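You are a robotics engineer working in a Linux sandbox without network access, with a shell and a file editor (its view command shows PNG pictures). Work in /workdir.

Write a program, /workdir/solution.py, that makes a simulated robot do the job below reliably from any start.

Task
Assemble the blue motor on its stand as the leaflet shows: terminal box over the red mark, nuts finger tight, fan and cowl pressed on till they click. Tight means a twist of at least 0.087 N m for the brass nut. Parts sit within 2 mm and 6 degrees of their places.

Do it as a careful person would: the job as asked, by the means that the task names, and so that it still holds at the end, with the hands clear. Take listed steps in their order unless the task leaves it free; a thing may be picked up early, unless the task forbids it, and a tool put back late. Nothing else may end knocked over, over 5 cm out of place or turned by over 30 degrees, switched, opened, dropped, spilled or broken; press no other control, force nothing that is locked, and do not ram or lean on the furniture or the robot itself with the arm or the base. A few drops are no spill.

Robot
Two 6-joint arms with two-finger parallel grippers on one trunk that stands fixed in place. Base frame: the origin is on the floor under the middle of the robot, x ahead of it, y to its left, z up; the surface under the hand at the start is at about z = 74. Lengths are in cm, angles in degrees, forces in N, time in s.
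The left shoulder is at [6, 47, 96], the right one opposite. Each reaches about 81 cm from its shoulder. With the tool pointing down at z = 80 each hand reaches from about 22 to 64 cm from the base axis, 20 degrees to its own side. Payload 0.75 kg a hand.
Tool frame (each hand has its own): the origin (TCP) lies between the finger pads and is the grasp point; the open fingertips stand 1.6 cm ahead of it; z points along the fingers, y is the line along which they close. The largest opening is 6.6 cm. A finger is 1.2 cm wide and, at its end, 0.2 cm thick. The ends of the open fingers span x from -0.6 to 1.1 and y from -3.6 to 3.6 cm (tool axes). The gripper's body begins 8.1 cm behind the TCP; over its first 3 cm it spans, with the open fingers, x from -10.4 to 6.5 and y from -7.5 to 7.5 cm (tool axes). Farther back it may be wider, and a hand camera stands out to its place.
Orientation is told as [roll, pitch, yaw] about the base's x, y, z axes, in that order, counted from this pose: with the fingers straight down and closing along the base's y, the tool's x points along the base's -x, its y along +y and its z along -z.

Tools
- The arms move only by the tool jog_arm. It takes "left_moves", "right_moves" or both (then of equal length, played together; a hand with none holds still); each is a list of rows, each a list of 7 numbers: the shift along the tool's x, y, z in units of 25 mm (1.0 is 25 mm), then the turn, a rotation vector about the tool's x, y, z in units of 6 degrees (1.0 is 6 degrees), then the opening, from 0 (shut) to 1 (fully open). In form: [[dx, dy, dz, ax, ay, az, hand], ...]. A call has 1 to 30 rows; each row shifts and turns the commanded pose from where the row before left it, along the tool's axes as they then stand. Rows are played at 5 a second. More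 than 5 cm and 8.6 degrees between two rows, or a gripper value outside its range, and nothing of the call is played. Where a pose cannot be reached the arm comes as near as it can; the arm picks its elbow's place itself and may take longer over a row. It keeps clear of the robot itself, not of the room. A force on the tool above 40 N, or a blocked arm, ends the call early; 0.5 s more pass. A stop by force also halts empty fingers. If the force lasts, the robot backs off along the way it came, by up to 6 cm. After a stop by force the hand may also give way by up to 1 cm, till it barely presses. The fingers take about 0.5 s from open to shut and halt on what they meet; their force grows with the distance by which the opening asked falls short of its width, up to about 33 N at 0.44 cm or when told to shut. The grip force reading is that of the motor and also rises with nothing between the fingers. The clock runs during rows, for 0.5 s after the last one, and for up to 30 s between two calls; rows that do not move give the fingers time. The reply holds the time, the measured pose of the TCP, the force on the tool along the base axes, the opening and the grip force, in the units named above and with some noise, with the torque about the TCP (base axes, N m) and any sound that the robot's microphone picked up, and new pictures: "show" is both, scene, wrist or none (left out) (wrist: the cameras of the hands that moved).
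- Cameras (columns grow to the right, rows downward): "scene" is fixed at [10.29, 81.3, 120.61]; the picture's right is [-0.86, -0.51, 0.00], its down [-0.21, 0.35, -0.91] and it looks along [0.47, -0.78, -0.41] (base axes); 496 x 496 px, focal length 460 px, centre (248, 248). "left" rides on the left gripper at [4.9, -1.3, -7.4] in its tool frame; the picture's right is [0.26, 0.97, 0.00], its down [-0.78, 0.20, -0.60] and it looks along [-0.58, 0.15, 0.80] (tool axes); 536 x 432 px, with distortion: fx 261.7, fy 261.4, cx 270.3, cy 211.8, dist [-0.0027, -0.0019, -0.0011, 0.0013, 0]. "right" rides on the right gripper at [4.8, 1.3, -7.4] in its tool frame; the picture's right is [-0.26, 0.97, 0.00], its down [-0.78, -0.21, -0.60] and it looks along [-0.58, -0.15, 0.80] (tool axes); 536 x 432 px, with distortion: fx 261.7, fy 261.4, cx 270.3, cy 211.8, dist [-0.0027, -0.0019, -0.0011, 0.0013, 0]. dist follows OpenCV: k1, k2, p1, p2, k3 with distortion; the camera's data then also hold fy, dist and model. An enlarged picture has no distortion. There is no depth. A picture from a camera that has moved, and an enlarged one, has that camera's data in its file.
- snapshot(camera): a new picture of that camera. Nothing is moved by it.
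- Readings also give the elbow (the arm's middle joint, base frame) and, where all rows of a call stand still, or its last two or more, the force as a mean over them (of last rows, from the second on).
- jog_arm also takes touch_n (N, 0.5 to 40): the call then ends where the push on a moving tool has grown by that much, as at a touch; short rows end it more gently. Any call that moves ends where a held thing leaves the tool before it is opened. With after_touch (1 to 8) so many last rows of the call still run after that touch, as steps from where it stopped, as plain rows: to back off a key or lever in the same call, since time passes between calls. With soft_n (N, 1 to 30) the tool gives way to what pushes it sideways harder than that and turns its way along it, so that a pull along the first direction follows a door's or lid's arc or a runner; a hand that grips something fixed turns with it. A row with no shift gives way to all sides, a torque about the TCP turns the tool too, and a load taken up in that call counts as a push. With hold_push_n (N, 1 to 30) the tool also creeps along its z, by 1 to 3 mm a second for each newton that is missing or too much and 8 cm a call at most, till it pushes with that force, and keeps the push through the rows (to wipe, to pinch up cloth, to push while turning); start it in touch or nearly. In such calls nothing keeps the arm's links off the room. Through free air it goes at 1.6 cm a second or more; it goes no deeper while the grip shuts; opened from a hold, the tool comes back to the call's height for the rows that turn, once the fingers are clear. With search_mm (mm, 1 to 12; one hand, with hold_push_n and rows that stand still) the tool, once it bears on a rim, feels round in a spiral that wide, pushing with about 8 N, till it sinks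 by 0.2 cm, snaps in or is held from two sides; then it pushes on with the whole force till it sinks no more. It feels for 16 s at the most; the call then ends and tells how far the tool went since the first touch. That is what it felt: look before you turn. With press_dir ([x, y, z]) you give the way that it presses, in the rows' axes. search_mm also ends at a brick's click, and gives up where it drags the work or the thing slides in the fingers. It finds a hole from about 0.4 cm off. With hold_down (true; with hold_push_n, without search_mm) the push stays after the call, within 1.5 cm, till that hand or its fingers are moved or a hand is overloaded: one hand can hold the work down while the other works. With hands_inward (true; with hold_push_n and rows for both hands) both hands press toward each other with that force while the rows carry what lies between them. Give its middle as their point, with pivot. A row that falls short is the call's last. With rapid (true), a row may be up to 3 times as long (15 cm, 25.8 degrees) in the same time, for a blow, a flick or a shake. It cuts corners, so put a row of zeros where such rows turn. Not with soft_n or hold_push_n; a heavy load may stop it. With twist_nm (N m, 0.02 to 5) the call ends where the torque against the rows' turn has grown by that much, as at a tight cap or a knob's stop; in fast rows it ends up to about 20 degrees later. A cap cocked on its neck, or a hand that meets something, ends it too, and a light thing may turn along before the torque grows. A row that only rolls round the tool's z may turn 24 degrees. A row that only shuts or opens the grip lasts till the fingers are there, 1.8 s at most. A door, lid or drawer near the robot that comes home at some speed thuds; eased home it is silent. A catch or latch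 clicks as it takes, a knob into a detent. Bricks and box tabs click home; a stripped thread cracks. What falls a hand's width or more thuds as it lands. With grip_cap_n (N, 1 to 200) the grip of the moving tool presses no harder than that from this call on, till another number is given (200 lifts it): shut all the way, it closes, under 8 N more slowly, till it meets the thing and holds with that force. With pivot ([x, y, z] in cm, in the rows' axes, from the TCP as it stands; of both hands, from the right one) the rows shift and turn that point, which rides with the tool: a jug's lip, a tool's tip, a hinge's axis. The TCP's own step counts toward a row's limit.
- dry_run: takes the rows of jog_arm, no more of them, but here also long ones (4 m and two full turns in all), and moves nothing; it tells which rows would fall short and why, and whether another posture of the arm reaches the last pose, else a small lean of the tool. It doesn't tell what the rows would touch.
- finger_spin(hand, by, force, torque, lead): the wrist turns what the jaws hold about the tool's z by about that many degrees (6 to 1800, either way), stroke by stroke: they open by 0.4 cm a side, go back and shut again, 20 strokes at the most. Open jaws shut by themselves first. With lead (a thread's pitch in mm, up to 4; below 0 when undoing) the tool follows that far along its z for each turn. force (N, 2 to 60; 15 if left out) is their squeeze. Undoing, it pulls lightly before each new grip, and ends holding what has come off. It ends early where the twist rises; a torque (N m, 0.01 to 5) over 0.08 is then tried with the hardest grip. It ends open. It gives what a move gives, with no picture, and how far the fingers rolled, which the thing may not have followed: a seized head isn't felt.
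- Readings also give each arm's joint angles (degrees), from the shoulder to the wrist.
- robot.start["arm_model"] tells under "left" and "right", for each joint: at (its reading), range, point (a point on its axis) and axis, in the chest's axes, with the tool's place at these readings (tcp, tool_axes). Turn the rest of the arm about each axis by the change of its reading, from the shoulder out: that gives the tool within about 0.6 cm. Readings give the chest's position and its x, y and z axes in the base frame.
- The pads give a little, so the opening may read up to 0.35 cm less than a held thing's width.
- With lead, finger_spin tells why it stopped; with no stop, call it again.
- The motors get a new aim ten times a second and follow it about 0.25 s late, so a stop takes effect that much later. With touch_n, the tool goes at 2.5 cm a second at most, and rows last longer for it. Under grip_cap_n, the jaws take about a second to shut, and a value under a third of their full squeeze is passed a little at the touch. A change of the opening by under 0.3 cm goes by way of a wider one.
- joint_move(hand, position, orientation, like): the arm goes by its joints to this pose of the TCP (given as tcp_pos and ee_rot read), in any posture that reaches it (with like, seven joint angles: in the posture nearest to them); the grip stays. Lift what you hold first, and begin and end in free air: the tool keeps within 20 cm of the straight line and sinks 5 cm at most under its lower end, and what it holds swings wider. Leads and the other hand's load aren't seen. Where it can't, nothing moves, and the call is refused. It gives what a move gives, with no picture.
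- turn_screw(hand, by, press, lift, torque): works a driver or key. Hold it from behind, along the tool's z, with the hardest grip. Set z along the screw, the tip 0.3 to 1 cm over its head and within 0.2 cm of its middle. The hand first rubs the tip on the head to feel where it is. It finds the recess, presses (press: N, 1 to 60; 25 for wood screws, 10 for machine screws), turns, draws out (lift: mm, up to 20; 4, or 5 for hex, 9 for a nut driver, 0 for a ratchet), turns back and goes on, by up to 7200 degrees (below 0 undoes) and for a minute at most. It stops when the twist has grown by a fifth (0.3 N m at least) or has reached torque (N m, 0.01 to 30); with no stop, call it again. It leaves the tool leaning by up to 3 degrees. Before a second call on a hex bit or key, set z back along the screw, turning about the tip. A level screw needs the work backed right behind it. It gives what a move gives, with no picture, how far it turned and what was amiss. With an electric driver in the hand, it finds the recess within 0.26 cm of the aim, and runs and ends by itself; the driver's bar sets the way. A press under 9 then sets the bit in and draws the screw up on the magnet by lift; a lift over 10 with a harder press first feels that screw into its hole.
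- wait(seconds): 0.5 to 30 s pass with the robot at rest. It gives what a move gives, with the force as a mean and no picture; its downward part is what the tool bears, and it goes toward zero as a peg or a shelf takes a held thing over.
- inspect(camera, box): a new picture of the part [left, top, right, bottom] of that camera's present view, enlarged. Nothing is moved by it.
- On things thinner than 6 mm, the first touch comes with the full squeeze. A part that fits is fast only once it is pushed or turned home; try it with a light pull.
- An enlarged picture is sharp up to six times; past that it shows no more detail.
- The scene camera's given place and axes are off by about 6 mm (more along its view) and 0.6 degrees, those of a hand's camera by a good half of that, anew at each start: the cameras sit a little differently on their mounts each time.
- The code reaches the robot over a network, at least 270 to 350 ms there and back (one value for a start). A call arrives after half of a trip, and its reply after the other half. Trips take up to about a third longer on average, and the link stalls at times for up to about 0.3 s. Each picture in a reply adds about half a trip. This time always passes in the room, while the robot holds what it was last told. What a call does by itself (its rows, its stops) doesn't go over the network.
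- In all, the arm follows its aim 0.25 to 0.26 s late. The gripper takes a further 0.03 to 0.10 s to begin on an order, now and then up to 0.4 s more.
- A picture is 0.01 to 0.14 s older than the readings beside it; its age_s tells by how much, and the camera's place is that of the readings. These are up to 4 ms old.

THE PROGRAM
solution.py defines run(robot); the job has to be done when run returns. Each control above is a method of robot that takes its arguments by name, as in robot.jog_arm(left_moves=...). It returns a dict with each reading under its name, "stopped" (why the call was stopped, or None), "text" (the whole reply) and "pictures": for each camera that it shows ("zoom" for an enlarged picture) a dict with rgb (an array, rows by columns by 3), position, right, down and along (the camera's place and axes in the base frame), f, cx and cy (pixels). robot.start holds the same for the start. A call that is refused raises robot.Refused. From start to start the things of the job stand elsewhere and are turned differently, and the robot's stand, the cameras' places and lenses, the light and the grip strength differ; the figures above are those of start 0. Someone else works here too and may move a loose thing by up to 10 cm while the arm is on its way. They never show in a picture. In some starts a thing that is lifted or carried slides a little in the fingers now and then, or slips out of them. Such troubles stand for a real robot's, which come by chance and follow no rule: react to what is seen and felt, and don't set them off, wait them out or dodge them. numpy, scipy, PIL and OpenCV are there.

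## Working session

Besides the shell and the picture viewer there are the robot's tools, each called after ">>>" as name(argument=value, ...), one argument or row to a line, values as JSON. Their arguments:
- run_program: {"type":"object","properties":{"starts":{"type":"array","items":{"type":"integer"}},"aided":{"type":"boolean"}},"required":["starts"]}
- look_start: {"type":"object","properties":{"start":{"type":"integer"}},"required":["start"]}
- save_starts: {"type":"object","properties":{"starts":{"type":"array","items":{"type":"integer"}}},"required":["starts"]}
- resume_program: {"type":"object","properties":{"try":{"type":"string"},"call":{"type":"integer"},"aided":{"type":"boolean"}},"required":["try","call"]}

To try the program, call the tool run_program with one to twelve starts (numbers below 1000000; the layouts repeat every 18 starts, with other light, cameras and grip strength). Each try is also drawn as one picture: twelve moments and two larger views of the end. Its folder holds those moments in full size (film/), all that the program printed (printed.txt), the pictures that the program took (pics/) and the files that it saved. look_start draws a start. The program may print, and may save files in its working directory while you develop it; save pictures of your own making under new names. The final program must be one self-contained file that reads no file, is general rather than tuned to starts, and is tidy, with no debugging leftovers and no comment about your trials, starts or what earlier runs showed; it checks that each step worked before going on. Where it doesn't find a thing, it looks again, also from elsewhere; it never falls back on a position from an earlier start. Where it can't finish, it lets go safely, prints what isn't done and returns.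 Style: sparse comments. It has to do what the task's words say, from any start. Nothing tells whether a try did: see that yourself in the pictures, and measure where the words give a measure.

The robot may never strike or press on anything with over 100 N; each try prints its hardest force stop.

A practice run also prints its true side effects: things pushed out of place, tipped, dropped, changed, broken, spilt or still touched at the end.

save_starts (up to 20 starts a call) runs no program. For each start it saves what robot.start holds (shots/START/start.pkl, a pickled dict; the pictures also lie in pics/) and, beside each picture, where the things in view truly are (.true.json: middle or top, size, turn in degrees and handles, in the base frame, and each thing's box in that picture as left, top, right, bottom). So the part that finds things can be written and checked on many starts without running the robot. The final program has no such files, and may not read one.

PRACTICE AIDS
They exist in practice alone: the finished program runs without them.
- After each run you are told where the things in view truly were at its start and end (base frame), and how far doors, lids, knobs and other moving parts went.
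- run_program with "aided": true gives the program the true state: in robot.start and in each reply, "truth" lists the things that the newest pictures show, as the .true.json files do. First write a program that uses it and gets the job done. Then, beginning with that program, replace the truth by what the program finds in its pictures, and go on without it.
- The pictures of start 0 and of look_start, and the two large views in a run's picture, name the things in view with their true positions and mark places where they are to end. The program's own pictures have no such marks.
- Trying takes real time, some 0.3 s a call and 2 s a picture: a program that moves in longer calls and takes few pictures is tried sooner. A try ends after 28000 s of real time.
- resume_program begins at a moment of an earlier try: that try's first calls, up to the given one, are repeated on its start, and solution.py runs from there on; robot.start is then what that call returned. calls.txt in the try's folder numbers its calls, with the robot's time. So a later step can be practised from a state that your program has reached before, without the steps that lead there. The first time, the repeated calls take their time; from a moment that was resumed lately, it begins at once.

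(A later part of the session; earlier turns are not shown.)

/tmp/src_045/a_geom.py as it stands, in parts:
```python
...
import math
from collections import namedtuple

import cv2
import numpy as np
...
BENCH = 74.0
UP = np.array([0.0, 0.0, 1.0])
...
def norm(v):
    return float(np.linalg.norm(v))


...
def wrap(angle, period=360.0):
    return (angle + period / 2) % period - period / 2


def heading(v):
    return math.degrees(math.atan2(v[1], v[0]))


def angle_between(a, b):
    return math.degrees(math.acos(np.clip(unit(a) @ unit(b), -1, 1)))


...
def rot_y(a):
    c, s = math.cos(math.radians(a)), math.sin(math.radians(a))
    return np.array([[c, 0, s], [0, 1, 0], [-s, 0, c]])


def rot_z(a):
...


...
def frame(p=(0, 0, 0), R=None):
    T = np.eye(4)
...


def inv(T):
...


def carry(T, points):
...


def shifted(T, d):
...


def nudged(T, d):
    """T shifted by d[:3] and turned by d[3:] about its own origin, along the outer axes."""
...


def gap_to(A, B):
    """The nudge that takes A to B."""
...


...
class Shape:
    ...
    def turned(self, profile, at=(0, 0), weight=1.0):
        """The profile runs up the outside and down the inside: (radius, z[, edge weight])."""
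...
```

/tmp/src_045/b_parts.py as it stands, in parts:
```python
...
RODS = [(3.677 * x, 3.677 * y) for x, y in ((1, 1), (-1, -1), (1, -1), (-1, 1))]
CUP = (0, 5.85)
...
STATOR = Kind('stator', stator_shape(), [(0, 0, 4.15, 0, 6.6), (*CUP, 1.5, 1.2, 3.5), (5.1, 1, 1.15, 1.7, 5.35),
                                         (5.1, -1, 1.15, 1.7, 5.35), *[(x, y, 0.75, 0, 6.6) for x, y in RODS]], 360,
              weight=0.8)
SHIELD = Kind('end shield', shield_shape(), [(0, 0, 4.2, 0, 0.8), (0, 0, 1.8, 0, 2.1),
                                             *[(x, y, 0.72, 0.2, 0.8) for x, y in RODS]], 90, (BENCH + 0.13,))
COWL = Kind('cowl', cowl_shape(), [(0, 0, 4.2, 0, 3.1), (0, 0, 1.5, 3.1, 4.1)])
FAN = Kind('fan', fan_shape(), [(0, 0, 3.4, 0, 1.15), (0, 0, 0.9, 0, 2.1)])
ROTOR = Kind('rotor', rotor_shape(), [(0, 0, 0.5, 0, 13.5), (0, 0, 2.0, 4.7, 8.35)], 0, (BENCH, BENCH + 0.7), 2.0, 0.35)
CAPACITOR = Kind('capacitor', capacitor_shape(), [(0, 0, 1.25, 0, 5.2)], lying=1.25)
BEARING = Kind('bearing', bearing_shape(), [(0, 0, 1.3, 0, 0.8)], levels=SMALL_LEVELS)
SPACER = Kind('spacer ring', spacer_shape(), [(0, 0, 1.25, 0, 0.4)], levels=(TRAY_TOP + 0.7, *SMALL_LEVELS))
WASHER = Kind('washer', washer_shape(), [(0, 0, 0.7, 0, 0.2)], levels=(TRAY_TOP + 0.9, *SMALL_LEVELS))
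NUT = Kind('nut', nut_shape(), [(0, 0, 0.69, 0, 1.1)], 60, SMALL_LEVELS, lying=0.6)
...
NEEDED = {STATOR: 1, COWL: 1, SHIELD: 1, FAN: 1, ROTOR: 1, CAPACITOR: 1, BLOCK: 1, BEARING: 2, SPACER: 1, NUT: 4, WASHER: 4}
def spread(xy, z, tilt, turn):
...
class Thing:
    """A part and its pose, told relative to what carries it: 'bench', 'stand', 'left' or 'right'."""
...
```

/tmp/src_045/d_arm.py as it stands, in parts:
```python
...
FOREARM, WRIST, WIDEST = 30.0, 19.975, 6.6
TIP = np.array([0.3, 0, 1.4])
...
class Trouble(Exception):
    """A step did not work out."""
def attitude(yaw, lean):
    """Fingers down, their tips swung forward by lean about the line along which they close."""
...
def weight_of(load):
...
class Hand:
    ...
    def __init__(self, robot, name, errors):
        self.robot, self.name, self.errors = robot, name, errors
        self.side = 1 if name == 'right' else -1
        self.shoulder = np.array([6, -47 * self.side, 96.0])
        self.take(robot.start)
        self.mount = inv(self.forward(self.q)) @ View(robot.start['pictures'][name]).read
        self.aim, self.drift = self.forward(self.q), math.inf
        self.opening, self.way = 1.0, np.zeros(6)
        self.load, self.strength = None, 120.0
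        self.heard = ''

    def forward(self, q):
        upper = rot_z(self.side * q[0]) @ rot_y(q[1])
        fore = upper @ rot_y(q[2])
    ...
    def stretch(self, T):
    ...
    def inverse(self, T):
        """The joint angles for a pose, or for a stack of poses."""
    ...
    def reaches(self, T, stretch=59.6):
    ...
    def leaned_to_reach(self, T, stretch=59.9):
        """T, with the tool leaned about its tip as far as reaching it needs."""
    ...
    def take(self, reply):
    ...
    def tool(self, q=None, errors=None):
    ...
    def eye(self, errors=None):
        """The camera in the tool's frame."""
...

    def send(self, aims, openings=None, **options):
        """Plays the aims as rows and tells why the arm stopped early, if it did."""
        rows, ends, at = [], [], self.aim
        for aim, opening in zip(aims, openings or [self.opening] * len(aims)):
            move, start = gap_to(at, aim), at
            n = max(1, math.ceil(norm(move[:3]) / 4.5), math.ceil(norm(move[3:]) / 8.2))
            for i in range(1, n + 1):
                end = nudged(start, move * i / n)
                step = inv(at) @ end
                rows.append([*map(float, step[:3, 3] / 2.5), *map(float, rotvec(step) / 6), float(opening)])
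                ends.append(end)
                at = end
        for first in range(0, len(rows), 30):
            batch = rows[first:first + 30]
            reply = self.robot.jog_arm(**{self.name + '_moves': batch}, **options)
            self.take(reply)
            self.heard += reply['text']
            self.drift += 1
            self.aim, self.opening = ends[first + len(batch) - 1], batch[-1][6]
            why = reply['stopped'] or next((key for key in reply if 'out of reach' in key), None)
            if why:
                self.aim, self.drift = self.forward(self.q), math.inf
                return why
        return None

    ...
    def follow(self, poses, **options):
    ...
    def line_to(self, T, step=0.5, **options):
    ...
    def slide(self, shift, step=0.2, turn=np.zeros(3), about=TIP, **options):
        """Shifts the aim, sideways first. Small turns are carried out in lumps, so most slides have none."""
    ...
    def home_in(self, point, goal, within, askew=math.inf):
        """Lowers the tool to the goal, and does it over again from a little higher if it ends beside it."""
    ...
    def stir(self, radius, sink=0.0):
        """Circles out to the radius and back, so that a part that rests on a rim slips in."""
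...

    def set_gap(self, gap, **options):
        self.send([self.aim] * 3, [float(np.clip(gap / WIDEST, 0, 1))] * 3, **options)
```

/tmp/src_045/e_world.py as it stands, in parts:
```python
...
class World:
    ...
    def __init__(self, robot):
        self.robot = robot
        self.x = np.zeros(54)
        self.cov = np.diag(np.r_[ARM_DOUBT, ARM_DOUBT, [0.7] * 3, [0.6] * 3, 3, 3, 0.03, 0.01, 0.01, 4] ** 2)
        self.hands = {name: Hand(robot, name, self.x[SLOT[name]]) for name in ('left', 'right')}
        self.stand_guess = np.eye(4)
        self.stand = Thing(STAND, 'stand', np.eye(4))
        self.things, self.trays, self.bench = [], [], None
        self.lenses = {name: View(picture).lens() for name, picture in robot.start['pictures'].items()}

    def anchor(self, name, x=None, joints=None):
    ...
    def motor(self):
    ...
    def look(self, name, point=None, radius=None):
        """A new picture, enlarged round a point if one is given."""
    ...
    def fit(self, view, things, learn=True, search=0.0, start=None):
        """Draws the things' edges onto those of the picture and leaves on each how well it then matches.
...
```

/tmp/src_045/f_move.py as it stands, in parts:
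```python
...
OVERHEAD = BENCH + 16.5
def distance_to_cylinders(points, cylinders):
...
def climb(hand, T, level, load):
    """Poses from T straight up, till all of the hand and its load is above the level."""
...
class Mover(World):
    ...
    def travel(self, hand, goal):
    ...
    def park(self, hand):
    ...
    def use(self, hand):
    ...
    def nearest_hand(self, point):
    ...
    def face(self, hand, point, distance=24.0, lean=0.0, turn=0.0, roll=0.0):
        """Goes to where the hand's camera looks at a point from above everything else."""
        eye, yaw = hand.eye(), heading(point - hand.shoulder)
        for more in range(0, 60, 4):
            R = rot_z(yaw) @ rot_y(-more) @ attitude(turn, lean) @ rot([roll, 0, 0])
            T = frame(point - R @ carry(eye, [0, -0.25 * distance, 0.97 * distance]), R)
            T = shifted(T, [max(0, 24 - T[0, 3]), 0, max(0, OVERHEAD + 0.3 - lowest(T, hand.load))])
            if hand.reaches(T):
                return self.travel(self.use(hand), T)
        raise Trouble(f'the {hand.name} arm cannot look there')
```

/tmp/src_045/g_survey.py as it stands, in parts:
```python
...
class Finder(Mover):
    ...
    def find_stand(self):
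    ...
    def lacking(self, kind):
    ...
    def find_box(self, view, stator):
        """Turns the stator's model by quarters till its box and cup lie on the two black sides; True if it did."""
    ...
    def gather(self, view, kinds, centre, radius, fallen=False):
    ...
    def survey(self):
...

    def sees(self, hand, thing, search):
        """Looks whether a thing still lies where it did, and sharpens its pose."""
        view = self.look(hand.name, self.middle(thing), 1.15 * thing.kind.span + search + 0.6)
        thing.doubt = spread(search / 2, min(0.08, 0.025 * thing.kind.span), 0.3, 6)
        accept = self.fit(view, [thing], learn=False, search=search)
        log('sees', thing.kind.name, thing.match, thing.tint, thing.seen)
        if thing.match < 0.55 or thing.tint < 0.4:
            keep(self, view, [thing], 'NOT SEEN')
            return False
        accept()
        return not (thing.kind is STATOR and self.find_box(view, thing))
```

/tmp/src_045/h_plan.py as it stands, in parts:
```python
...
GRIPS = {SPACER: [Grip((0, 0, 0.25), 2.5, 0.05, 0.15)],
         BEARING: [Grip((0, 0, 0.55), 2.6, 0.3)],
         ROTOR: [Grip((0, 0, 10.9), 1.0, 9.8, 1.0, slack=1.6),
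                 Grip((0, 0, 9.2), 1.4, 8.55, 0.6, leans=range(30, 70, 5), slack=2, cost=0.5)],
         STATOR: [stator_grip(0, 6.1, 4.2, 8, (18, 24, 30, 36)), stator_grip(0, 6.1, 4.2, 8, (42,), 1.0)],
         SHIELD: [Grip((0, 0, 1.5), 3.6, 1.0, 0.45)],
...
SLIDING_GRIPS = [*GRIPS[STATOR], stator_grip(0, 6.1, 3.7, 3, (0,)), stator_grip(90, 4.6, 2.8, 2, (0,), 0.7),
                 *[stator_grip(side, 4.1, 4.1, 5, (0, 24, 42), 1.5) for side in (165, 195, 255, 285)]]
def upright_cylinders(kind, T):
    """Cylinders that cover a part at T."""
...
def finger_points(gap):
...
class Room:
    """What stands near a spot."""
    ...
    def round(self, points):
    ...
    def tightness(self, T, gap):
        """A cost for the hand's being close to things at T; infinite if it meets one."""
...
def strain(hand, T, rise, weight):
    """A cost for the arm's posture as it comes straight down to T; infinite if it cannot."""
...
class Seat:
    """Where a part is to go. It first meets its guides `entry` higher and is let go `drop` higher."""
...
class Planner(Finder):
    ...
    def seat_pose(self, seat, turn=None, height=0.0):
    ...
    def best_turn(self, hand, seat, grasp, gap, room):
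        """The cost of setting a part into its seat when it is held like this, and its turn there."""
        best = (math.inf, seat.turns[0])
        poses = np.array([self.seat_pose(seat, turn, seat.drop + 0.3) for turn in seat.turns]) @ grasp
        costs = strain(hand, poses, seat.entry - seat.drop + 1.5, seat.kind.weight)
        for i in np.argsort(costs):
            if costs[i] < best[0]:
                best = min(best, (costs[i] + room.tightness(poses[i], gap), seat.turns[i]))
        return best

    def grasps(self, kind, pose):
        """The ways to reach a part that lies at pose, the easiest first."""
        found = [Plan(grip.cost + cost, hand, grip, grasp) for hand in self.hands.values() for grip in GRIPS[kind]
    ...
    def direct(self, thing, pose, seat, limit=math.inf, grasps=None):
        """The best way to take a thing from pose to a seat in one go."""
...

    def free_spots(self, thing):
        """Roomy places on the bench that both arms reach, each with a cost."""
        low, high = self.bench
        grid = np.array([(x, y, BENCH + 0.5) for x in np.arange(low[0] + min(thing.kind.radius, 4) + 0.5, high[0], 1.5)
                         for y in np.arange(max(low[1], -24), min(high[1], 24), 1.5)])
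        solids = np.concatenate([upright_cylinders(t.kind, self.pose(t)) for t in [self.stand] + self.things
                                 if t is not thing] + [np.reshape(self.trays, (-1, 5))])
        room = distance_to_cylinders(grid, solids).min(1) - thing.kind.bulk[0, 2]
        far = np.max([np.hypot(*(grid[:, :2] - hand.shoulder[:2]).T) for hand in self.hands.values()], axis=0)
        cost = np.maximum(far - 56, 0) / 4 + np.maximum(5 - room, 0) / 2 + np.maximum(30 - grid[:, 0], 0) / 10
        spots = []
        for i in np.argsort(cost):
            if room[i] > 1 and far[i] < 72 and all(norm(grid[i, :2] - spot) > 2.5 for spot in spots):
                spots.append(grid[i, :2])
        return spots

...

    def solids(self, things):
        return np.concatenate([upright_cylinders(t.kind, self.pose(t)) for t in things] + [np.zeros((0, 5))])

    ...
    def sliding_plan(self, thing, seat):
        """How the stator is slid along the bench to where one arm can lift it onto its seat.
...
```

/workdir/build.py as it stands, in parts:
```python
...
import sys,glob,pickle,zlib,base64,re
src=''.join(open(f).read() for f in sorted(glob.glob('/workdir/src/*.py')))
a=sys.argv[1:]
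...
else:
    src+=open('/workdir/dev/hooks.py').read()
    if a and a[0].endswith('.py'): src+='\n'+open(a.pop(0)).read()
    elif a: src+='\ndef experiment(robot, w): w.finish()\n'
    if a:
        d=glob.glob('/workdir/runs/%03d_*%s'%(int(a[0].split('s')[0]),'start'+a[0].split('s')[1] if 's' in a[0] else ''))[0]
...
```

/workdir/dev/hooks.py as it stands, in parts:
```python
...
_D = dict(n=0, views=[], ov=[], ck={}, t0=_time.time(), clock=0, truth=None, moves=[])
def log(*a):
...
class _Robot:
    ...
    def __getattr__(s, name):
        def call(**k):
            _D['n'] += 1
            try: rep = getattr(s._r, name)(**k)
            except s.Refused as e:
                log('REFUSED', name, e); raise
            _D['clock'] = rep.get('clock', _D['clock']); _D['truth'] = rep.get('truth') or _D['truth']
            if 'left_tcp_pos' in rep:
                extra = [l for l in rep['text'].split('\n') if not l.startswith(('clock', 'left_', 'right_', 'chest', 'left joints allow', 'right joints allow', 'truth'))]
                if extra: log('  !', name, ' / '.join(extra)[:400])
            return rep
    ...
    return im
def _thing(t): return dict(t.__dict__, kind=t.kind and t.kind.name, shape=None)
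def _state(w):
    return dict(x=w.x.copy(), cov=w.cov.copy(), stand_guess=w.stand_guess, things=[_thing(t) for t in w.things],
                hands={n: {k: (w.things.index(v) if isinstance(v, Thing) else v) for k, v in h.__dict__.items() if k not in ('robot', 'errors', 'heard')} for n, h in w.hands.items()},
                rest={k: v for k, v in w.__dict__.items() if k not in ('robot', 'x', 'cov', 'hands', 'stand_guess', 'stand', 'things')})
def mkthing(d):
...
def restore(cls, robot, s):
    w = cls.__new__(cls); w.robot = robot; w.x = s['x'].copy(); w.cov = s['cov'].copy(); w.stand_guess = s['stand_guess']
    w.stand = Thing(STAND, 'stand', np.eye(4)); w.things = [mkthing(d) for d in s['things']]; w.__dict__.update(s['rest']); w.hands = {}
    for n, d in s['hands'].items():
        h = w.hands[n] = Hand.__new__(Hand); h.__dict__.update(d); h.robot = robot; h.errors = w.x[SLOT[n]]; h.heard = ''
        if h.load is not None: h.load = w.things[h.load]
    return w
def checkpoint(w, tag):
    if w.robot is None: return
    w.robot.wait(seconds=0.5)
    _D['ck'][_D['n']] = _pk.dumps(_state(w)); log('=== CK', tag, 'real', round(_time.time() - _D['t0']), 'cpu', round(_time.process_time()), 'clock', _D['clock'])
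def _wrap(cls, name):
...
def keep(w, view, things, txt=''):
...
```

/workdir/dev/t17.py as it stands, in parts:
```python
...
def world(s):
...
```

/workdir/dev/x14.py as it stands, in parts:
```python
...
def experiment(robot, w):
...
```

```bash
cd /workdir && cat > src/i_pick.py <<'EOF'


# ---------------------------------------------------------------- taking and setting down

def resting(T, kind):
    """The pose in which a part comes to stand when it is let go on the bench at T."""
    return frame([*T[:2, 3], min(kind.levels)], rot_z(heading(T[:, 0])))


class Handler(Planner):
    """Picks things up, carries them and lets them down by touch."""

    def approach(self, hand, thing, grip, grasp):
        """Brings the open fingers round a thing, looking at it on the way."""
        def target(rise):
            return shifted(self.pose(thing) @ grasp, UP * rise)

        before = self.middle(thing)
        top = carry(self.pose(thing), thing.kind.cloud)[:, 2].max()
        hover = top + 1.0 - carry(target(0), finger_points(grip.gap))[:, 2].min()
        hand.opening = 1.0
        level = max(OVERHEAD, top + 4)
        back = min(18, (target(0)[2, 3] - 1.5 - level) / target(0)[2, 2])
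        lookout = hand.leaned_to_reach(target(0) @ frame(-UP * back))
        self.travel(self.use(hand), climb(hand, lookout, level, None)[-1])
        self.confirm(hand, thing, 1.2)
        if norm(self.middle(thing) - before) > 1.2:
            raise Trouble(f'the {thing.kind.name} has been moved')
        hand.opening = min(1.0, grip.gap / WIDEST)
        self.travel(hand, target(max(hover, 2)))
        self.confirm(hand, thing, 0.5)
        if norm(hand.home_in(TIP, target(0), 0.17 if thing.kind.span < 2 else 0.25, 1.5)) > 0.4:
            raise Trouble(f'the fingers do not get round the {thing.kind.name}')

    def grab(self, hand, thing, grip, grasp):
        self.approach(hand, thing, grip, grasp)
        pose = self.pose(thing)
        hand.set_gap(0)
        log('gap', hand.gap, 'for', grip.width)
        if not grip.width - 0.5 < hand.gap < 1.05 * grip.width + 0.15:
            hand.set_gap(grip.gap)
            raise Trouble(f'the fingers missed the {thing.kind.name}')
        local = inv(hand.tool()) @ pose
        thing.anchor, thing.local = hand.name, shifted(local, [0, -carry(local, grip.point)[1], 0])
        hand.load, hand.grip = thing, grip

    def see_load(self, hand, point, radius):
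        """Measures how the load sits in the fingers, and where the hand is over the motor. It may have slid or swung."""
        thing, held = hand.load, hand.load.local
        view, best = self.look(hand.name, point, radius), (0.45, held, None)
        lever = np.eye(6)
        lever[:3, 3:] = np.radians(np.cross(np.eye(3), held[:3, 3] - TIP)).T
        for loose, swung in ((0, 0), (1, 0), (1, 6), (1, -6)):
            thing.local = frame(TIP, rot_y(swung)) @ shifted(held, -TIP)
            thing.doubt = lever * np.square([0.3, 0.1, 0.3, 2, 5, 2] if loose else [0.08, 0.08, 0.06, 1.5, 2, 1.5]) @ lever.T
            accept = self.fit(view, [thing] + self.motor(), search=0.8 * loose)
            log('   load', loose, swung, thing.match, thing.tint, thing.seen)
            if thing.match - 0.05 * loose > best[0]:
                best = (thing.match - 0.05 * loose, thing.local, accept)
        thing.match, thing.local, accept = best
        if not accept:
            keep(self, view, [thing] + self.motor(), 'LOAD')
            raise Trouble(f'the {thing.kind.name} is not seen in the fingers')
        accept()

    def take_up(self, hand, thing, grip, grasp):
        self.grab(hand, thing, grip, grasp)
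        hand.line_to(shifted(hand.tool(), UP * 2.5))
        self.see_load(hand, self.middle(thing), thing.kind.span + 1)
        log('taken', gap_to(inv(grasp), thing.local), hand.force)

    def drag(self, hand, thing, grip, grasp, path):
        """Slides a thing along the bench through these poses."""
        self.grab(hand, thing, grip, grasp)
        hand.load, start, poses = None, hand.tool(), []
        held, z = inv(thing.local), start[2, 3] - 0.2
        for goal in (T @ held for T in path[1:]):
            way = gap_to(start, goal) * [1, 1, 0, 1, 1, 1]
            poses += [shifted(nudged(start, way * u), UP * (z - start[2, 3])) for u in (1 / 3, 2 / 3, 1)]
            start = goal
        hand.follow(poses)
        hand.load = thing
        self.release(hand, 'bench', resting(self.pose(thing), thing.kind))

    def sink(self, hand, depth, push, steer=None):
        """Lets the load down by depth, or till it presses with that force or clicks home."""
        point, clicks = hand.load.local[:3, 3], hand.clicks
        floor, push = carry(hand.tool(), point)[2] - depth, push + 8 * weight_of(hand.load)
        for _ in range(25):
            at = carry(hand.tool(), point)
            left, missing = at[2] - floor, push - (hand.force[2] - hand.free)
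            log('   sink', left, hand.force, at[:2] - (steer[:2] if steer is not None else 0))
            if left < 0.08 or missing < 0 or hand.clicks > clicks:
                break
            leg = np.clip(min(left, missing / 8), 0.2, 1.0 if steer is None else 0.3)
            if hand.slide(np.r_[np.zeros(2) if steer is None else 0.6 * (steer - at)[:2], -leg], 0.3):
                break

    def bring(self, hand, seat):
        """Holds the load just over the place where it first meets its guides; returns its turn there."""
        thing = hand.load
        room = Room(self, self.seat_pose(seat)[:3, 3], thing)
        cost, turn = self.best_turn(hand, seat, inv(thing.local), hand.grip.width + 0.4, room)
        log('bring', cost, turn)
        self.travel(hand, hand.leaned_to_reach(self.seat_pose(seat, turn, seat.entry + 2.3) @ inv(thing.local)))
        for height, within, askew in ((1.1, 0.5, 0.7), (0.25, 0.1, 1.3))[:2 if seat.anchor == 'stand' else 1]:
            self.see_load(hand, self.seat_pose(seat, turn, seat.entry + 0.5)[:3, 3], thing.kind.radius + 3)
            hand.home_in(thing.local[:3, 3], self.seat_pose(seat, turn, seat.entry + height) @ inv(thing.local), within, askew)
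        hand.free = hand.force[2]
        return turn

    def height_over(self, seat, thing):
        return (self.pose(thing) - self.seat_pose(seat))[2, 3]

    def release(self, hand, anchor, local):
        thing = hand.load
        if not thing.kind.weight:
            hand.follow([hand.tool()])
        hand.load = None
        hand.set_gap(hand.grip.width + 0.6)
        thing.anchor, thing.local, thing.doubt = anchor, local, None
        hand.line_to(shifted(hand.tool(), UP * 2.5))

    def set_down(self, hand, stop):
        self.bring(hand, stop)
        self.sink(hand, self.height_over(stop, hand.load) + 0.5, 3)
        self.release(hand, 'bench', resting(self.pose(hand.load), stop.kind))


# ---------------------------------------------------------------- turning nuts

PITCH = 0.1
NUT_PAD = np.array([0.25, 0, 1.58])


class Turner(Handler):
    """Runs nuts down with the fingers, stroke by stroke."""

    def holds_fast(self, hand):
        """Tries the load with a light pull."""
        hand.follow([hand.tool()])
        before = hand.tool()
        hand.line_to(shifted(before, UP * 0.6), 0.2)
        risen = (hand.tool() - before)[2, 3]
        log('pull', risen, hand.force)
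        hand.follow([before])
        return risen < 0.3

    def start_nut(self, hand, seat):
        """Presses the nut onto the rod's end and turns it till the thread has taken it."""
        axis = self.seat_pose(seat)[:3, 3]
        self.sink(hand, self.height_over(seat, hand.load) - 0.3, 5, axis)
        T, poses = shifted(hand.tool(), -UP * 0.3), []
        for angle in range(8, 121, 8):
            pose = frame(axis, rot_z(-angle)) @ shifted(T, -axis)
            if angle > 32 and not hand.reaches(pose):
                break
            poses.append(pose)
        hand.follow(poses)
        return self.holds_fast(hand)

    def longest_stroke(self, nut, point):
        """The hand, lean, middle yaw and angle of the longest stroke in which a nut can be turned."""
        room, strokes = Room(self, point, nut), []
        for hand, lean in ((hand, lean) for hand in self.hands.values() for lean in (0, 6, 12, 18, 24, 30, 36, 42)):
            middle = heading(point - hand.shoulder)
            for half in range(0, 151, 30):
                poses = [frame(point, attitude(middle + side * (half + 4), lean)) @ frame(-NUT_PAD) for side in (-1, 1)]
                if not all(hand.reaches(T, 59) and room.tightness(T, 2.2) < math.inf for T in poses):
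                    break
                if half:
                    strokes.append((math.log(half) - lean / 30, hand, lean, middle, 2 * half))
        if not strokes:
            raise Trouble('a nut cannot be reached for turning')
        return max(strokes, key=lambda stroke: stroke[0])[1:]

    def snug(self, hand):
        """Turns on slowly, and tells whether the twist rose well beyond finger tight."""
        firm = 0
        for _ in range(10):
            hand.slide(np.zeros(3), turn=-UP * (3.5 - 2 * firm), about=NUT_PAD)
            twist = hand.torque[2] - np.cross(hand.tool()[:3, :3] @ NUT_PAD / 100, hand.force)[2]
            log('   snug', twist, hand.torque, hand.gap)
            firm = firm + 1 if twist > 0.17 else 0
            if firm == 2:
                return True
        return False

    def tighten(self, nut, seat):
        point = self.seat_pose(seat, 0, 0.55)[:3, 3]
        hand, lean, middle, stroke = self.longest_stroke(nut, point)
        log('stroke', hand.name, lean, stroke)
        point, trim = point + UP * lean / 250, np.zeros(3)

        def pose(yaw):
            return frame(point + trim, attitude(middle + yaw, lean)) @ frame(-NUT_PAD)

        def sweep(to, pace, **options):
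            start = wrap(heading(hand.tool()[:, 1]) - 90 - middle)
            yaws = np.linspace(start, to, math.ceil(abs(to - start) / pace) + 1)[1:]
            return hand.follow([pose(yaw) for yaw in yaws], rapid=pace > 8, **options)

        hand.opening = 2.3 / WIDEST
        self.travel(self.use(hand), shifted(pose(0), UP * 2.5))
        self.fit(self.look(hand.name, point, 5), self.motor(), search=0.5)()
        hand.home_in(NUT_PAD, pose(0), 0.3, 1.5)
        left = 360 * seat.entry / PITCH
        while left > -1440:
            sweep(stroke / 2, 24 - lean / 3)
            off = point - carry(hand.tool(), NUT_PAD)
            trim += 0.6 * off
            if norm(off) > 0.3:
                hand.slide(off)
            hand.set_gap(0)
            stopped = sweep(-stroke / 2, 22 - lean / 3) if left > stroke + 400 else sweep(-stroke / 2, 8, twist_nm=0.13)
            log('   turned', left, off, point - carry(hand.tool(), NUT_PAD), hand.gap, hand.torque, hand.force)
            left -= stroke
            tight = stopped and self.snug(hand)
            hand.set_gap(2.3)
            if tight:
                nut.local = frame(seat.point, rot_z(heading((inv(self.anchor('stand')) @ hand.tool())[:, 1])))
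                hand.line_to(shifted(hand.tool(), UP * 2.5))
                return
        raise Trouble('a nut does not get tight')
EOF
cat > src/z_main.py <<'EOF'


# ---------------------------------------------------------------- the job

STEPS = [Seat(SPACER, 0, 0.87, 0.75), Seat(BEARING, 0.4, 0.47, 0.15), Seat(ROTOR, -3.4, 4.6), Seat(STATOR, 0, 8.05, 0.8),
         Seat(BEARING, 6.37, 3.73, 0.1), Seat(SHIELD, 6.38, 2.7),
         *[Seat(WASHER, 7.18, 0.87, 0.3, rod) for rod in RODS], *[Seat(NUT, 7.38, 0.64, 0.3, rod) for rod in RODS],
         Seat(FAN, 8.42, 1.7), Seat(COWL, 7.1, 1.7), Seat(CAPACITOR, 1.5, 2.0, 0, CUP)]


class Fitter(Turner):
    """Puts the parts on in the leaflet's order and checks each."""

    def insert(self, hand, seat):
        """Gets the load onto its guides and down to where it is let go; False if it sticks on the way."""
        thing, axis, clicks = hand.load, self.seat_pose(seat)[:3, 3], hand.clicks
        self.sink(hand, self.height_over(seat, thing) - max(seat.entry - 0.3, seat.drop), 6, axis)
        for radius in (0.15, 0.25, 0.35, 0):
            self.sink(hand, self.height_over(seat, thing) - (seat.drop or -0.5), 11 if seat.kind in (FAN, COWL) else 7)
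            if hand.clicks > clicks and seat.kind in (FAN, COWL):
                return True
            if self.height_over(seat, thing) < seat.drop + 0.4:
                self.see_load(hand, self.middle(thing), thing.kind.span + 2)
                log('down', self.height_over(seat, thing))
                if self.height_over(seat, thing) < seat.drop + 0.19 and (seat.kind not in (FAN, COWL) or self.holds_fast(hand)):
                    return True
            if radius:
                hand.stir(radius)
        return False

    def put_on(self, hand, seat):
        thing = hand.load
        for _ in range(3):
            turn = self.bring(hand, seat)
            checkpoint(self, 'hover')
            if self.start_nut(hand, seat) if seat.kind is NUT else self.insert(hand, seat):
                self.release(hand, 'stand', frame(seat.point + UP * seat.entry * (seat.kind is NUT), rot_z(turn)))
                return
            hand.line_to(shifted(hand.tool(), UP * (seat.entry + 2.3 - self.height_over(seat, thing))))
        raise Trouble(f'the {seat.kind.name} does not go on')

    def sits(self, hand, thing, seat):
        """Looks whether a part sits in its seat. Returns where it is seen instead, if not; None if it is not seen."""
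        home, others = thing.local, [t for t in self.motor() if t is not thing]
        view = self.look(hand.name, self.middle(thing), thing.kind.span + 2)
        thing.doubt = spread(0.08, 0.12, 1.5, 12 if seat.kind is NUT else 1)
        self.fit(view, [thing] + others)()
        log('SITS', seat.kind.name, thing.match, thing.tint, thing.seen, gap_to(home, thing.local))
        thing.local, thing.doubt = home @ frame(R=rot_z(gap_to(home, thing.local)[5])), None

    def carry_on(self, thing, seat):
        """Takes a thing one leg further on its way; returns the hand if that now holds it for its seat."""
        if thing.kind is STATOR:
            legs, in_way = self.sliding_plan(thing, seat)
            plan, path = legs[0]
            log('legs', [(p.hand.name, P[-1][:2, 3], round(heading(P[-1][:, 0]))) for p, P in legs], [t.kind.name for t in in_way])
            if in_way:
                thing, plan = in_way[0], self.aside(in_way[0], [T for _, poses in legs for T in poses])
            elif len(legs) > 1:
                return self.drag(plan.hand, thing, plan.grip, plan.grasp, path)
        else:
            plan = self.plan(thing, seat)
        log('plan', thing.kind.name, plan.cost, plan.hand.name, angle_between(plan.grasp[:3, 2], -UP), plan.seat.point)
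        self.take_up(plan.hand, thing, plan.grip, plan.grasp)
        return plan.hand if plan.seat is seat else self.set_down(plan.hand, plan.seat)

    def mount(self, seat):
        thing = self.occupant(seat)
        for _ in range(8):
            if not thing:
                hand = self.carry_on(self.loose(seat.kind), seat)
                if hand:
                    self.put_on(hand, seat)
                checkpoint(self, 'leg')
                thing = self.occupant(seat)
        if not thing:
            raise Trouble(f'the {seat.kind.name} does not get to the stand')
        if seat.kind is NUT:
            self.tighten(thing, seat)
        self.sits(self.hand_by(self.middle(thing)), thing, seat)

    def occupant(self, seat):
        return next((t for t in self.motor() if t.kind is seat.kind and norm(t.local[:3, 3] - seat.point) < 1), None)

    def hand_by(self, point):
        return min(self.hands.values(), key=lambda hand: norm(hand.tool()[:3, 3] - point))

    def empty_hands(self):
        """Puts what a hand still holds on the bench, and notes where anything was lost."""
        for hand in self.hands.values():
            thing = hand.load
            if thing and hand.gap < 0.15:
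                hand.load = None
                self.lose(thing)
            elif thing:
                self.set_down(hand, self.nearest_stop(hand))

    def finish(self):
        failures = 0
        while self.done < len(STEPS):
            checkpoint(self, f'step {self.done} {STEPS[self.done].kind.name}')
            try:
                self.empty_hands()
                self.mount(STEPS[self.done])
                self.done, failures = self.done + 1, 0
            except Trouble as trouble:
                log('TROUBLE', trouble)
                failures += 1
                if failures > 5:
                    raise

    def leave(self):
        with suppress(Trouble):
            self.empty_hands()
        for hand in self.hands.values():
            with suppress(Trouble):
                hand.load = None
                hand.set_gap(hand.gap + 0.8)
                self.park(hand)


def run(robot):
    fitter = Fitter(robot)
    try:
        fitter.find_stand()
        fitter.survey()
        fitter.finish()
        print('The motor is assembled.')
    except Trouble as trouble:
        print(f'Stopped: {trouble}. Not done:', ', '.join(seat.kind.name for seat in STEPS[fitter.done:]))
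    fitter.leave()
EOF
python - <<'EOF'
def sub(p,*pairs):
    p='/workdir/src/'+p; s=open(p).read()
    for a,b in zip(pairs[::2],pairs[1::2]):
        assert a in s,(p,a); s=s.replace(a,b)
    open(p,'w').write(s)
open('/workdir/dev/sub.py','w').write('''def sub(p,*pairs):
    p='/workdir/src/'+p; s=open(p).read()
    for a,b in zip(pairs[::2],pairs[1::2]):
        assert a in s,(p,a); s=s.replace(a,b)
    open(p,'w').write(s)
def cut(p,a,b,new):
    p='/workdir/src/'+p; s=open(p).read(); i=s.index(a); j=s.index(b,i+1) if b else len(s)
    open(p,'w').write(s[:i]+new+s[j:])
''')
exec(open('/workdir/dev/sub.py').read())
sub('a_geom.py','from collections import namedtuple\n','from collections import namedtuple\nfrom contextlib import suppress\n')
sub('d_arm.py',"""        self.load, self.strength = None, 120.0
        self.heard = ''
""","""        self.load = self.grip = None
        self.strength, self.free, self.clicks = 120.0, 0.0, 0
""",
"math.ceil(norm(move[3:]) / 8.2))","math.ceil(norm(move[3:]) / (25.4 if options.get('rapid') else 8.4)))",
"            self.heard += reply['text']\n","            self.clicks += any(sound in str(reply.get('heard')) for sound in ('snap', 'click'))\n",
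"""                self.aim, self.drift = self.forward(self.q), math.inf
                return why
""","""                self.aim, self.drift = self.forward(self.q), math.inf
            if self.load and (self.gap < 0.15 or 'left the tool' in str(why)):
                self.take(self.robot.wait(seconds=1))
                raise Trouble(f'the {self.load.kind.name} has slipped')
            if why:
                return why
""",
"self.send([self.aim] * 3, [float(np.clip(gap / WIDEST, 0, 1))] * 3, **options)","self.opening = float(np.clip(gap / WIDEST, 0, 1))\n        self.send([self.aim])",
"def set_gap(self, gap, **options):","def set_gap(self, gap):",
"def send(self, aims, openings=None, **options):","def send(self, aims, **options):",
"for aim, opening in zip(aims, openings or [self.opening] * len(aims)):","for aim in aims:",
"float(opening)])","float(self.opening)])",
"self.aim, self.opening = ends[first + len(batch) - 1], batch[-1][6]","self.aim = ends[first + len(batch) - 1]")
sub('e_world.py',"self.things, self.trays, self.bench = [], [], None\n","self.things, self.trays, self.bench = [], [], None\n        self.lost_at, self.done = {}, 0\n")
cut('g_survey.py','    def sees(',None,'''    def lose(self, thing):
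        self.lost_at[thing.kind] = np.r_[self.middle(thing)[:2], BENCH]
        self.things.remove(thing)

    def confirm(self, hand, thing, search):
        """Looks whether a thing still lies where it did, and sharpens its pose."""
        view = self.look(hand.name, self.middle(thing), 1.15 * thing.kind.span + search + 0.6)
        thing.doubt = spread(search / 2, min(0.08, 0.025 * thing.kind.span), 0.3, 6)
        accept = self.fit(view, [thing], learn=False, search=search)
        if thing.match < 0.55 or thing.tint < 0.4:
            keep(self, view, [thing], 'NOT SEEN %.2f %.2f' % (thing.match, thing.tint))
            self.lose(thing)
            raise Trouble(f'the {thing.kind.name} is no longer where it was')
        accept()
        if thing.kind is STATOR and self.find_box(view, thing):
            raise Trouble('the stator has been turned')

    def loose(self, kind):
        """A part of this kind that is still to be put on. A missing one is sought outward from where it was lost."""
        (low, high), near = self.bench, self.lost_at.get(kind, self.pose(self.stand)[:3, 3])
        grid = [np.array([x, y, BENCH]) for x in np.arange(low[0] + 6, high[0] + 6, 14)
                for y in np.arange(low[1], high[1] + 10, 16)]
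        looks = [(near, 0), (near, 50), *[(spot, 0) for spot in sorted(grid, key=lambda spot: norm(spot - near))]]
        for spot, turn in looks:
            known = [t for t in self.things if t.kind is kind and t.anchor == 'bench']
            if known:
                return max(known, key=lambda t: t.match)
            hand = self.nearest_hand(spot)
            with suppress(Trouble):
                self.face(hand, spot, 26, 0, turn * hand.side)
                if kind.span > 1:
                    self.gather(self.look(hand.name), [kind], spot, 20, True)
                for x, y in ((0, 0), (-8, -8), (-8, 8), (8, -8), (8, 8)) * (kind.span < 2):
                    if self.lacking(kind):
                        self.gather(self.look(hand.name, spot + [x, y, 0], 8), [kind], spot + [x, y, 0], 8, True)
        raise Trouble(f'the {kind.name} was not found')
''')
sub('f_move.py',"        eye, yaw = hand.eye(), heading(point - hand.shoulder)\n","        eye, yaw, hand.opening = hand.eye(), heading(point - hand.shoulder), 1.0\n")
cut('h_plan.py','    def free_spots(','    def solids(','''    def stops(self, thing, avoid=()):
        """Roomy places on the bench that both arms reach, the best first; for each, its seats and their costs."""
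        (low, high), kind = self.bench, thing.kind
        grid = np.array([(x, y, BENCH + 0.5) for x in np.arange(low[0] + min(kind.radius, 4) + 1.5, high[0], 1.5)
                         for y in np.arange(max(low[1], -24), min(high[1], 24), 1.5)])
        solids = np.r_[self.solids([self.stand] + [t for t in self.things if t is not thing]),
                       np.reshape([*self.trays, *avoid], (-1, 5))]
        room = distance_to_cylinders(grid, solids).min(1) - kind.bulk[:2, 2].max()
        far = np.max([np.hypot(*(grid[:, :2] - hand.shoulder[:2]).T) for hand in self.hands.values()], axis=0)
        spots = []
        for i in np.argsort(np.maximum(far - 56, 0) / 4 + np.maximum(5 - room, 0) / 2 + np.maximum(30 - grid[:, 0], 0) / 10):
            if room[i] > 1 and far[i] < 76 and all(norm(grid[i] - spot) > 2.5 for spot in spots):
                spots.append(grid[i])
                seats = [Seat(kind, min(kind.levels), 0.3, 0, grid[i, :2], 'bench', turn)
                         for turn in range(0, kind.period if kind in (STATOR, SHIELD) else 1, 15)]
                clear = [distance_to_cylinders(carry(self.seat_pose(seat), kind.cloud), solids).min() for seat in seats]
                yield [(seat, max(0, 2 - gap)) for seat, gap in zip(seats, clear) if gap > 0.7]

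    def plan(self, thing, seat):
        """The next leg of a thing's way to its seat: there, or to a place where it can be gripped anew."""
        pose, kind = self.pose(thing), thing.kind
        grasps = self.grasps(kind, pose)
        best = self.direct(thing, pose, seat, grasps=grasps)
        for n, stops in enumerate(self.stops(thing)):
            if best.cost < kind.relay + 1 or (n > 7 and best.hand):
                break
            for stop, extra in stops:
                first = self.direct(thing, pose, stop, best.cost - kind.relay - extra, grasps)
                if first.hand:
                    cost = kind.relay + extra + first.cost
                    cost += self.direct(thing, self.seat_pose(stop), seat, best.cost - cost).cost
                    if cost < best.cost:
                        best = first._replace(cost=cost)
        if not best.hand:
            raise Trouble(f'the {kind.name} cannot be reached')
        return best

    def aside(self, thing, path):
        """How a thing is taken out of the stator's path."""
        for stops in self.stops(thing, np.concatenate([upright_cylinders(STATOR, T) for T in path]) + [0, 0, 2.2, -2, 0]):
            plans = [self.direct(thing, self.pose(thing), stop) for stop, _ in stops]
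            if any(plan.hand for plan in plans):
                return min(plans, key=lambda plan: plan.cost)
        raise Trouble(f'there is no room for the {thing.kind.name}')

    def nearest_stop(self, hand):
        """A place at which the load can be set down as it is held."""
        for stop, _ in (pair for stops in self.stops(hand.load) for pair in stops):
            if self.best_turn(hand, stop, inv(hand.load.local), hand.gap, Room(self, stop.point, hand.load))[0] < math.inf:
                return stop
        raise Trouble(f'there is no room for the {hand.load.kind.name}')

''')
sub('h_plan.py','''        best = (math.inf, seat.turns[0])
        poses = np.array([self.seat_pose(seat, turn, seat.drop + 0.3) for turn in seat.turns]) @ grasp
        costs = strain(hand, poses, seat.entry - seat.drop + 1.5, seat.kind.weight)
        for i in np.argsort(costs):
            if costs[i] < best[0]:
                best = min(best, (costs[i] + room.tightness(poses[i], gap), seat.turns[i]))
''','''        poses = np.array([self.seat_pose(seat, turn, seat.drop + 0.3) for turn in seat.turns]) @ grasp
        costs = strain(hand, poses, seat.entry - seat.drop + 1.5, seat.kind.weight)
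        best = (math.inf, seat.turns[np.argmin(hand.stretch(poses) + np.abs(hand.inverse(poses)[:, 5]) / 60)])
        for i in np.argsort(costs):
            if costs[i] < best[0]:
                sight = carry(poses[i], np.linspace(TIP, hand.eye()[:3, 3], 12)[2:])
                cost = costs[i] + room.tightness(poses[i], gap) + 2 * (room.round(sight) < 0.3)
                best = (cost, seat.turns[i]) if cost < best[0] else best
''')
p='/workdir/dev/hooks.py'; s=open(p).read()
s=s.replace("(w.things.index(v) if isinstance(v, Thing) else v)","(w.things.index(v) if isinstance(v, Thing) else _GRIPS().index(v) if isinstance(v, Grip) else v)")
s=s.replace("'stand', 'things')})","'stand', 'things', 'lost_at')}, lost={k.name: v for k, v in w.lost_at.items()})")
s=s.replace("def _thing(t)","def _GRIPS(): return [g for gs in GRIPS.values() for g in gs] + SLIDING_GRIPS\ndef _thing(t)")
s=s.replace("        if h.load is not None: h.load = w.things[h.load]\n","        if h.load is not None: h.load = w.things[h.load]\n        h.grip = _GRIPS()[d['grip']] if d.get('grip') is not None else None; h.clicks = d.get('clicks', 0)\n    w.lost_at = {k: s['lost'][k.name] for k in NEEDED if k.name in s.get('lost', {})}\n")
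s=s.replace("    w.robot.wait(seconds=0.5)\n","    if _D.get('last') in ('inspect', 'snapshot'): w.robot.wait(seconds=0.5)\n").replace("            _D['n'] += 1\n","            _D['n'] += 1; _D['last'] = name\n")
open(p,'w').write(s)
p='/workdir/build.py'; s=open(p).read()
s=s.replace("def experiment(robot, w): w.finish()\\n","def experiment(robot, w):\\n    try: w.finish()\\n    finally: w.leave()\\n")
open(p,'w').write(s)
EOF
cat > dev/t21.py <<'EOF'
"""offline plan of the whole job"""
exec(open('/workdir/dev/t17.py').read().split("if __name__")[0])
for s in map(int,sys.argv[1:]) if sys.argv[1:] else range(18):
    w=world(s); out=[]; t0=time.time()
    w.things.append(Thing(NUT,'bench',next(t for t in w.things if t.kind is NUT).local.copy())); extra=w.things[-1]; extra.local[2,3]-=30
    for seat in STEPS:
        t=next(t for t in w.things if t.kind is seat.kind and t.anchor=='bench'); o=seat.kind.name[:3]+':'
        if t is extra: t.local[2,3]+=30
        try:
          for leg in range(6):
            u=t
            if t.kind is STATOR:
                legs,way=w.sliding_plan(t,seat); p,P=legs[0]
                if way: u,p=way[0],w.aside(way[0],[T for _,Q in legs for T in Q]); o+=u.kind.name[:3]
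            else: p=w.plan(t,seat)
            o+='%s%d'%(p.hand.name[0].upper(),angle_between(p.grasp[:3,2],-UP)+.5)
            if u.kind is STATOR and len(legs)>1: u.local=P[-1]
            elif p.seat is seat: break
            else: u.local=w.seat_pose(p.seat)
            o+='(%d,%d)'%tuple(u.local[:2,3])
          t.anchor,t.local='stand',frame(seat.point)
          if t.kind is NUT: h,l,m,st=w.longest_stroke(t,w.seat_pose(seat,0,.55)[:3,3]); o+='~%s%d/%d'%(h.name[0].upper(),l,st)
        except Trouble as e: o+='XXXX'
        t.anchor,t.local='stand',frame(seat.point); out.append(o)
    print(s,*out,'%.0fs'%(time.time()-t0),flush=True)
EOF
(python dev/t21.py 0 1 2 3 4 5 6 7 8 > /tmp/p1 2>&1 & python dev/t21.py 9 10 11 12 13 14 15 16 17 >/tmp/p2 2>&1; wait); cat /tmp/p1 /tmp/p2
```

```text
0 spa:L25 bea:L25 rot:XXXX sta:R42(45,-6)R3(43,1)L31 bea:L25 end:R8(45,-4)L25 was:L25 was:L30 was:L12 was:L40 nut:L25~L30/60 nut:L30~L36/60 nut:L12~L24/120 nut:L40XXXX fan:L30 cow:R0(42,-9)L30 cap:L0(39,6)R45 9s
1 spa:L0 bea:L0 rot:L55 sta:R25 bea:L0 end:R0(27,-4)L0 was:L0 was:L0 was:L0 was:L16 nut:L0~L0/300 nut:L0~L0/300 nut:L0~L0/300 nut:L16~L30/120 fan:L4 cow:R0(27,-4)L4 cap:R16 3s
2 spa:L0 bea:L0 rot:L16 sta:endR8(32,-21)R25(34,6)L20 bea:L0 end:R0(32,1)L0 was:L0 was:L0 was:L0 was:L12 nut:L0~L0/300 nut:L0~L0/300 nut:L0~L0/300 nut:L12~L18/120 fan:L0 cow:R0(32,1)L0 cap:R0(34,0)L8 8s
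3 spa:L16 bea:L16 rot:L25 sta:R25 bea:L20 end:R8 was:L20 was:L16 was:L4 was:R35 nut:L20~R0/300 nut:L20~L42/120 nut:L4~L6/120 nut:L35~R12/120 fan:L0(31,3)R8 cow:R12 cap:R8 2s
4 spa:L0 bea:L0 rot:L0 sta:R3(32,-21)R43 bea:L0 end:L0 was:L0 was:L0 was:L0 was:L0 nut:L0~L0/300 nut:L0~L0/300 nut:L0~L0/300 nut:L0~L0/300 fan:L0 cow:R0(27,6)L0 cap:L0 7s
5 spa:L8 bea:L8 rot:L25 sta:R31(35,7)L20 bea:L12 end:R0(35,0)L12 was:L12 was:L12 was:L0 was:L25 nut:L12~L18/120 nut:L12~L24/120 nut:L0~L0/300 nut:L25~L30/60 fan:L12 cow:R0(35,0)L12 cap:R25 6s
6 spa:L0 bea:L0 rot:L0 sta:endL12(32,22)R2(34,5)L20 bea:L0 end:L0 was:L0 was:L0 was:L0 was:L8 nut:L0~L0/300 nut:L0~L0/300 nut:L0~L0/300 nut:L12~L18/120 fan:L0 cow:R0(35,0)L0 cap:L8 7s
7 spa:L0 bea:L4 rot:L16 sta:R43 bea:L8 end:L12 was:L4 was:L8 was:L0 was:L20 nut:L4~L12/120 nut:L8~L12/120 nut:L0~L0/300 nut:L20~L24/60 fan:L8 cow:R0(33,1)L8 cap:R25 3s
8 spa:L0 bea:L0 rot:L20 sta:R5(52,-20)R31 bea:L0 end:R0(28,-4)L0 was:L0 was:L0 was:L0 was:L12 nut:L0~L0/300 nut:L0~L0/300 nut:L0~L0/300 nut:L12~L18/120 fan:L0 cow:R0(28,-4)L0 cap:L0(30,-3)R12 5s
Traceback (most recent call last):
  File "/workdir/dev/t21.py", line 7, in <module>
    t=next(t for t in w.things if t.kind is seat.kind and t.anchor=='bench'); o=seat.kind.name[:3]+':'
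StopIteration
```

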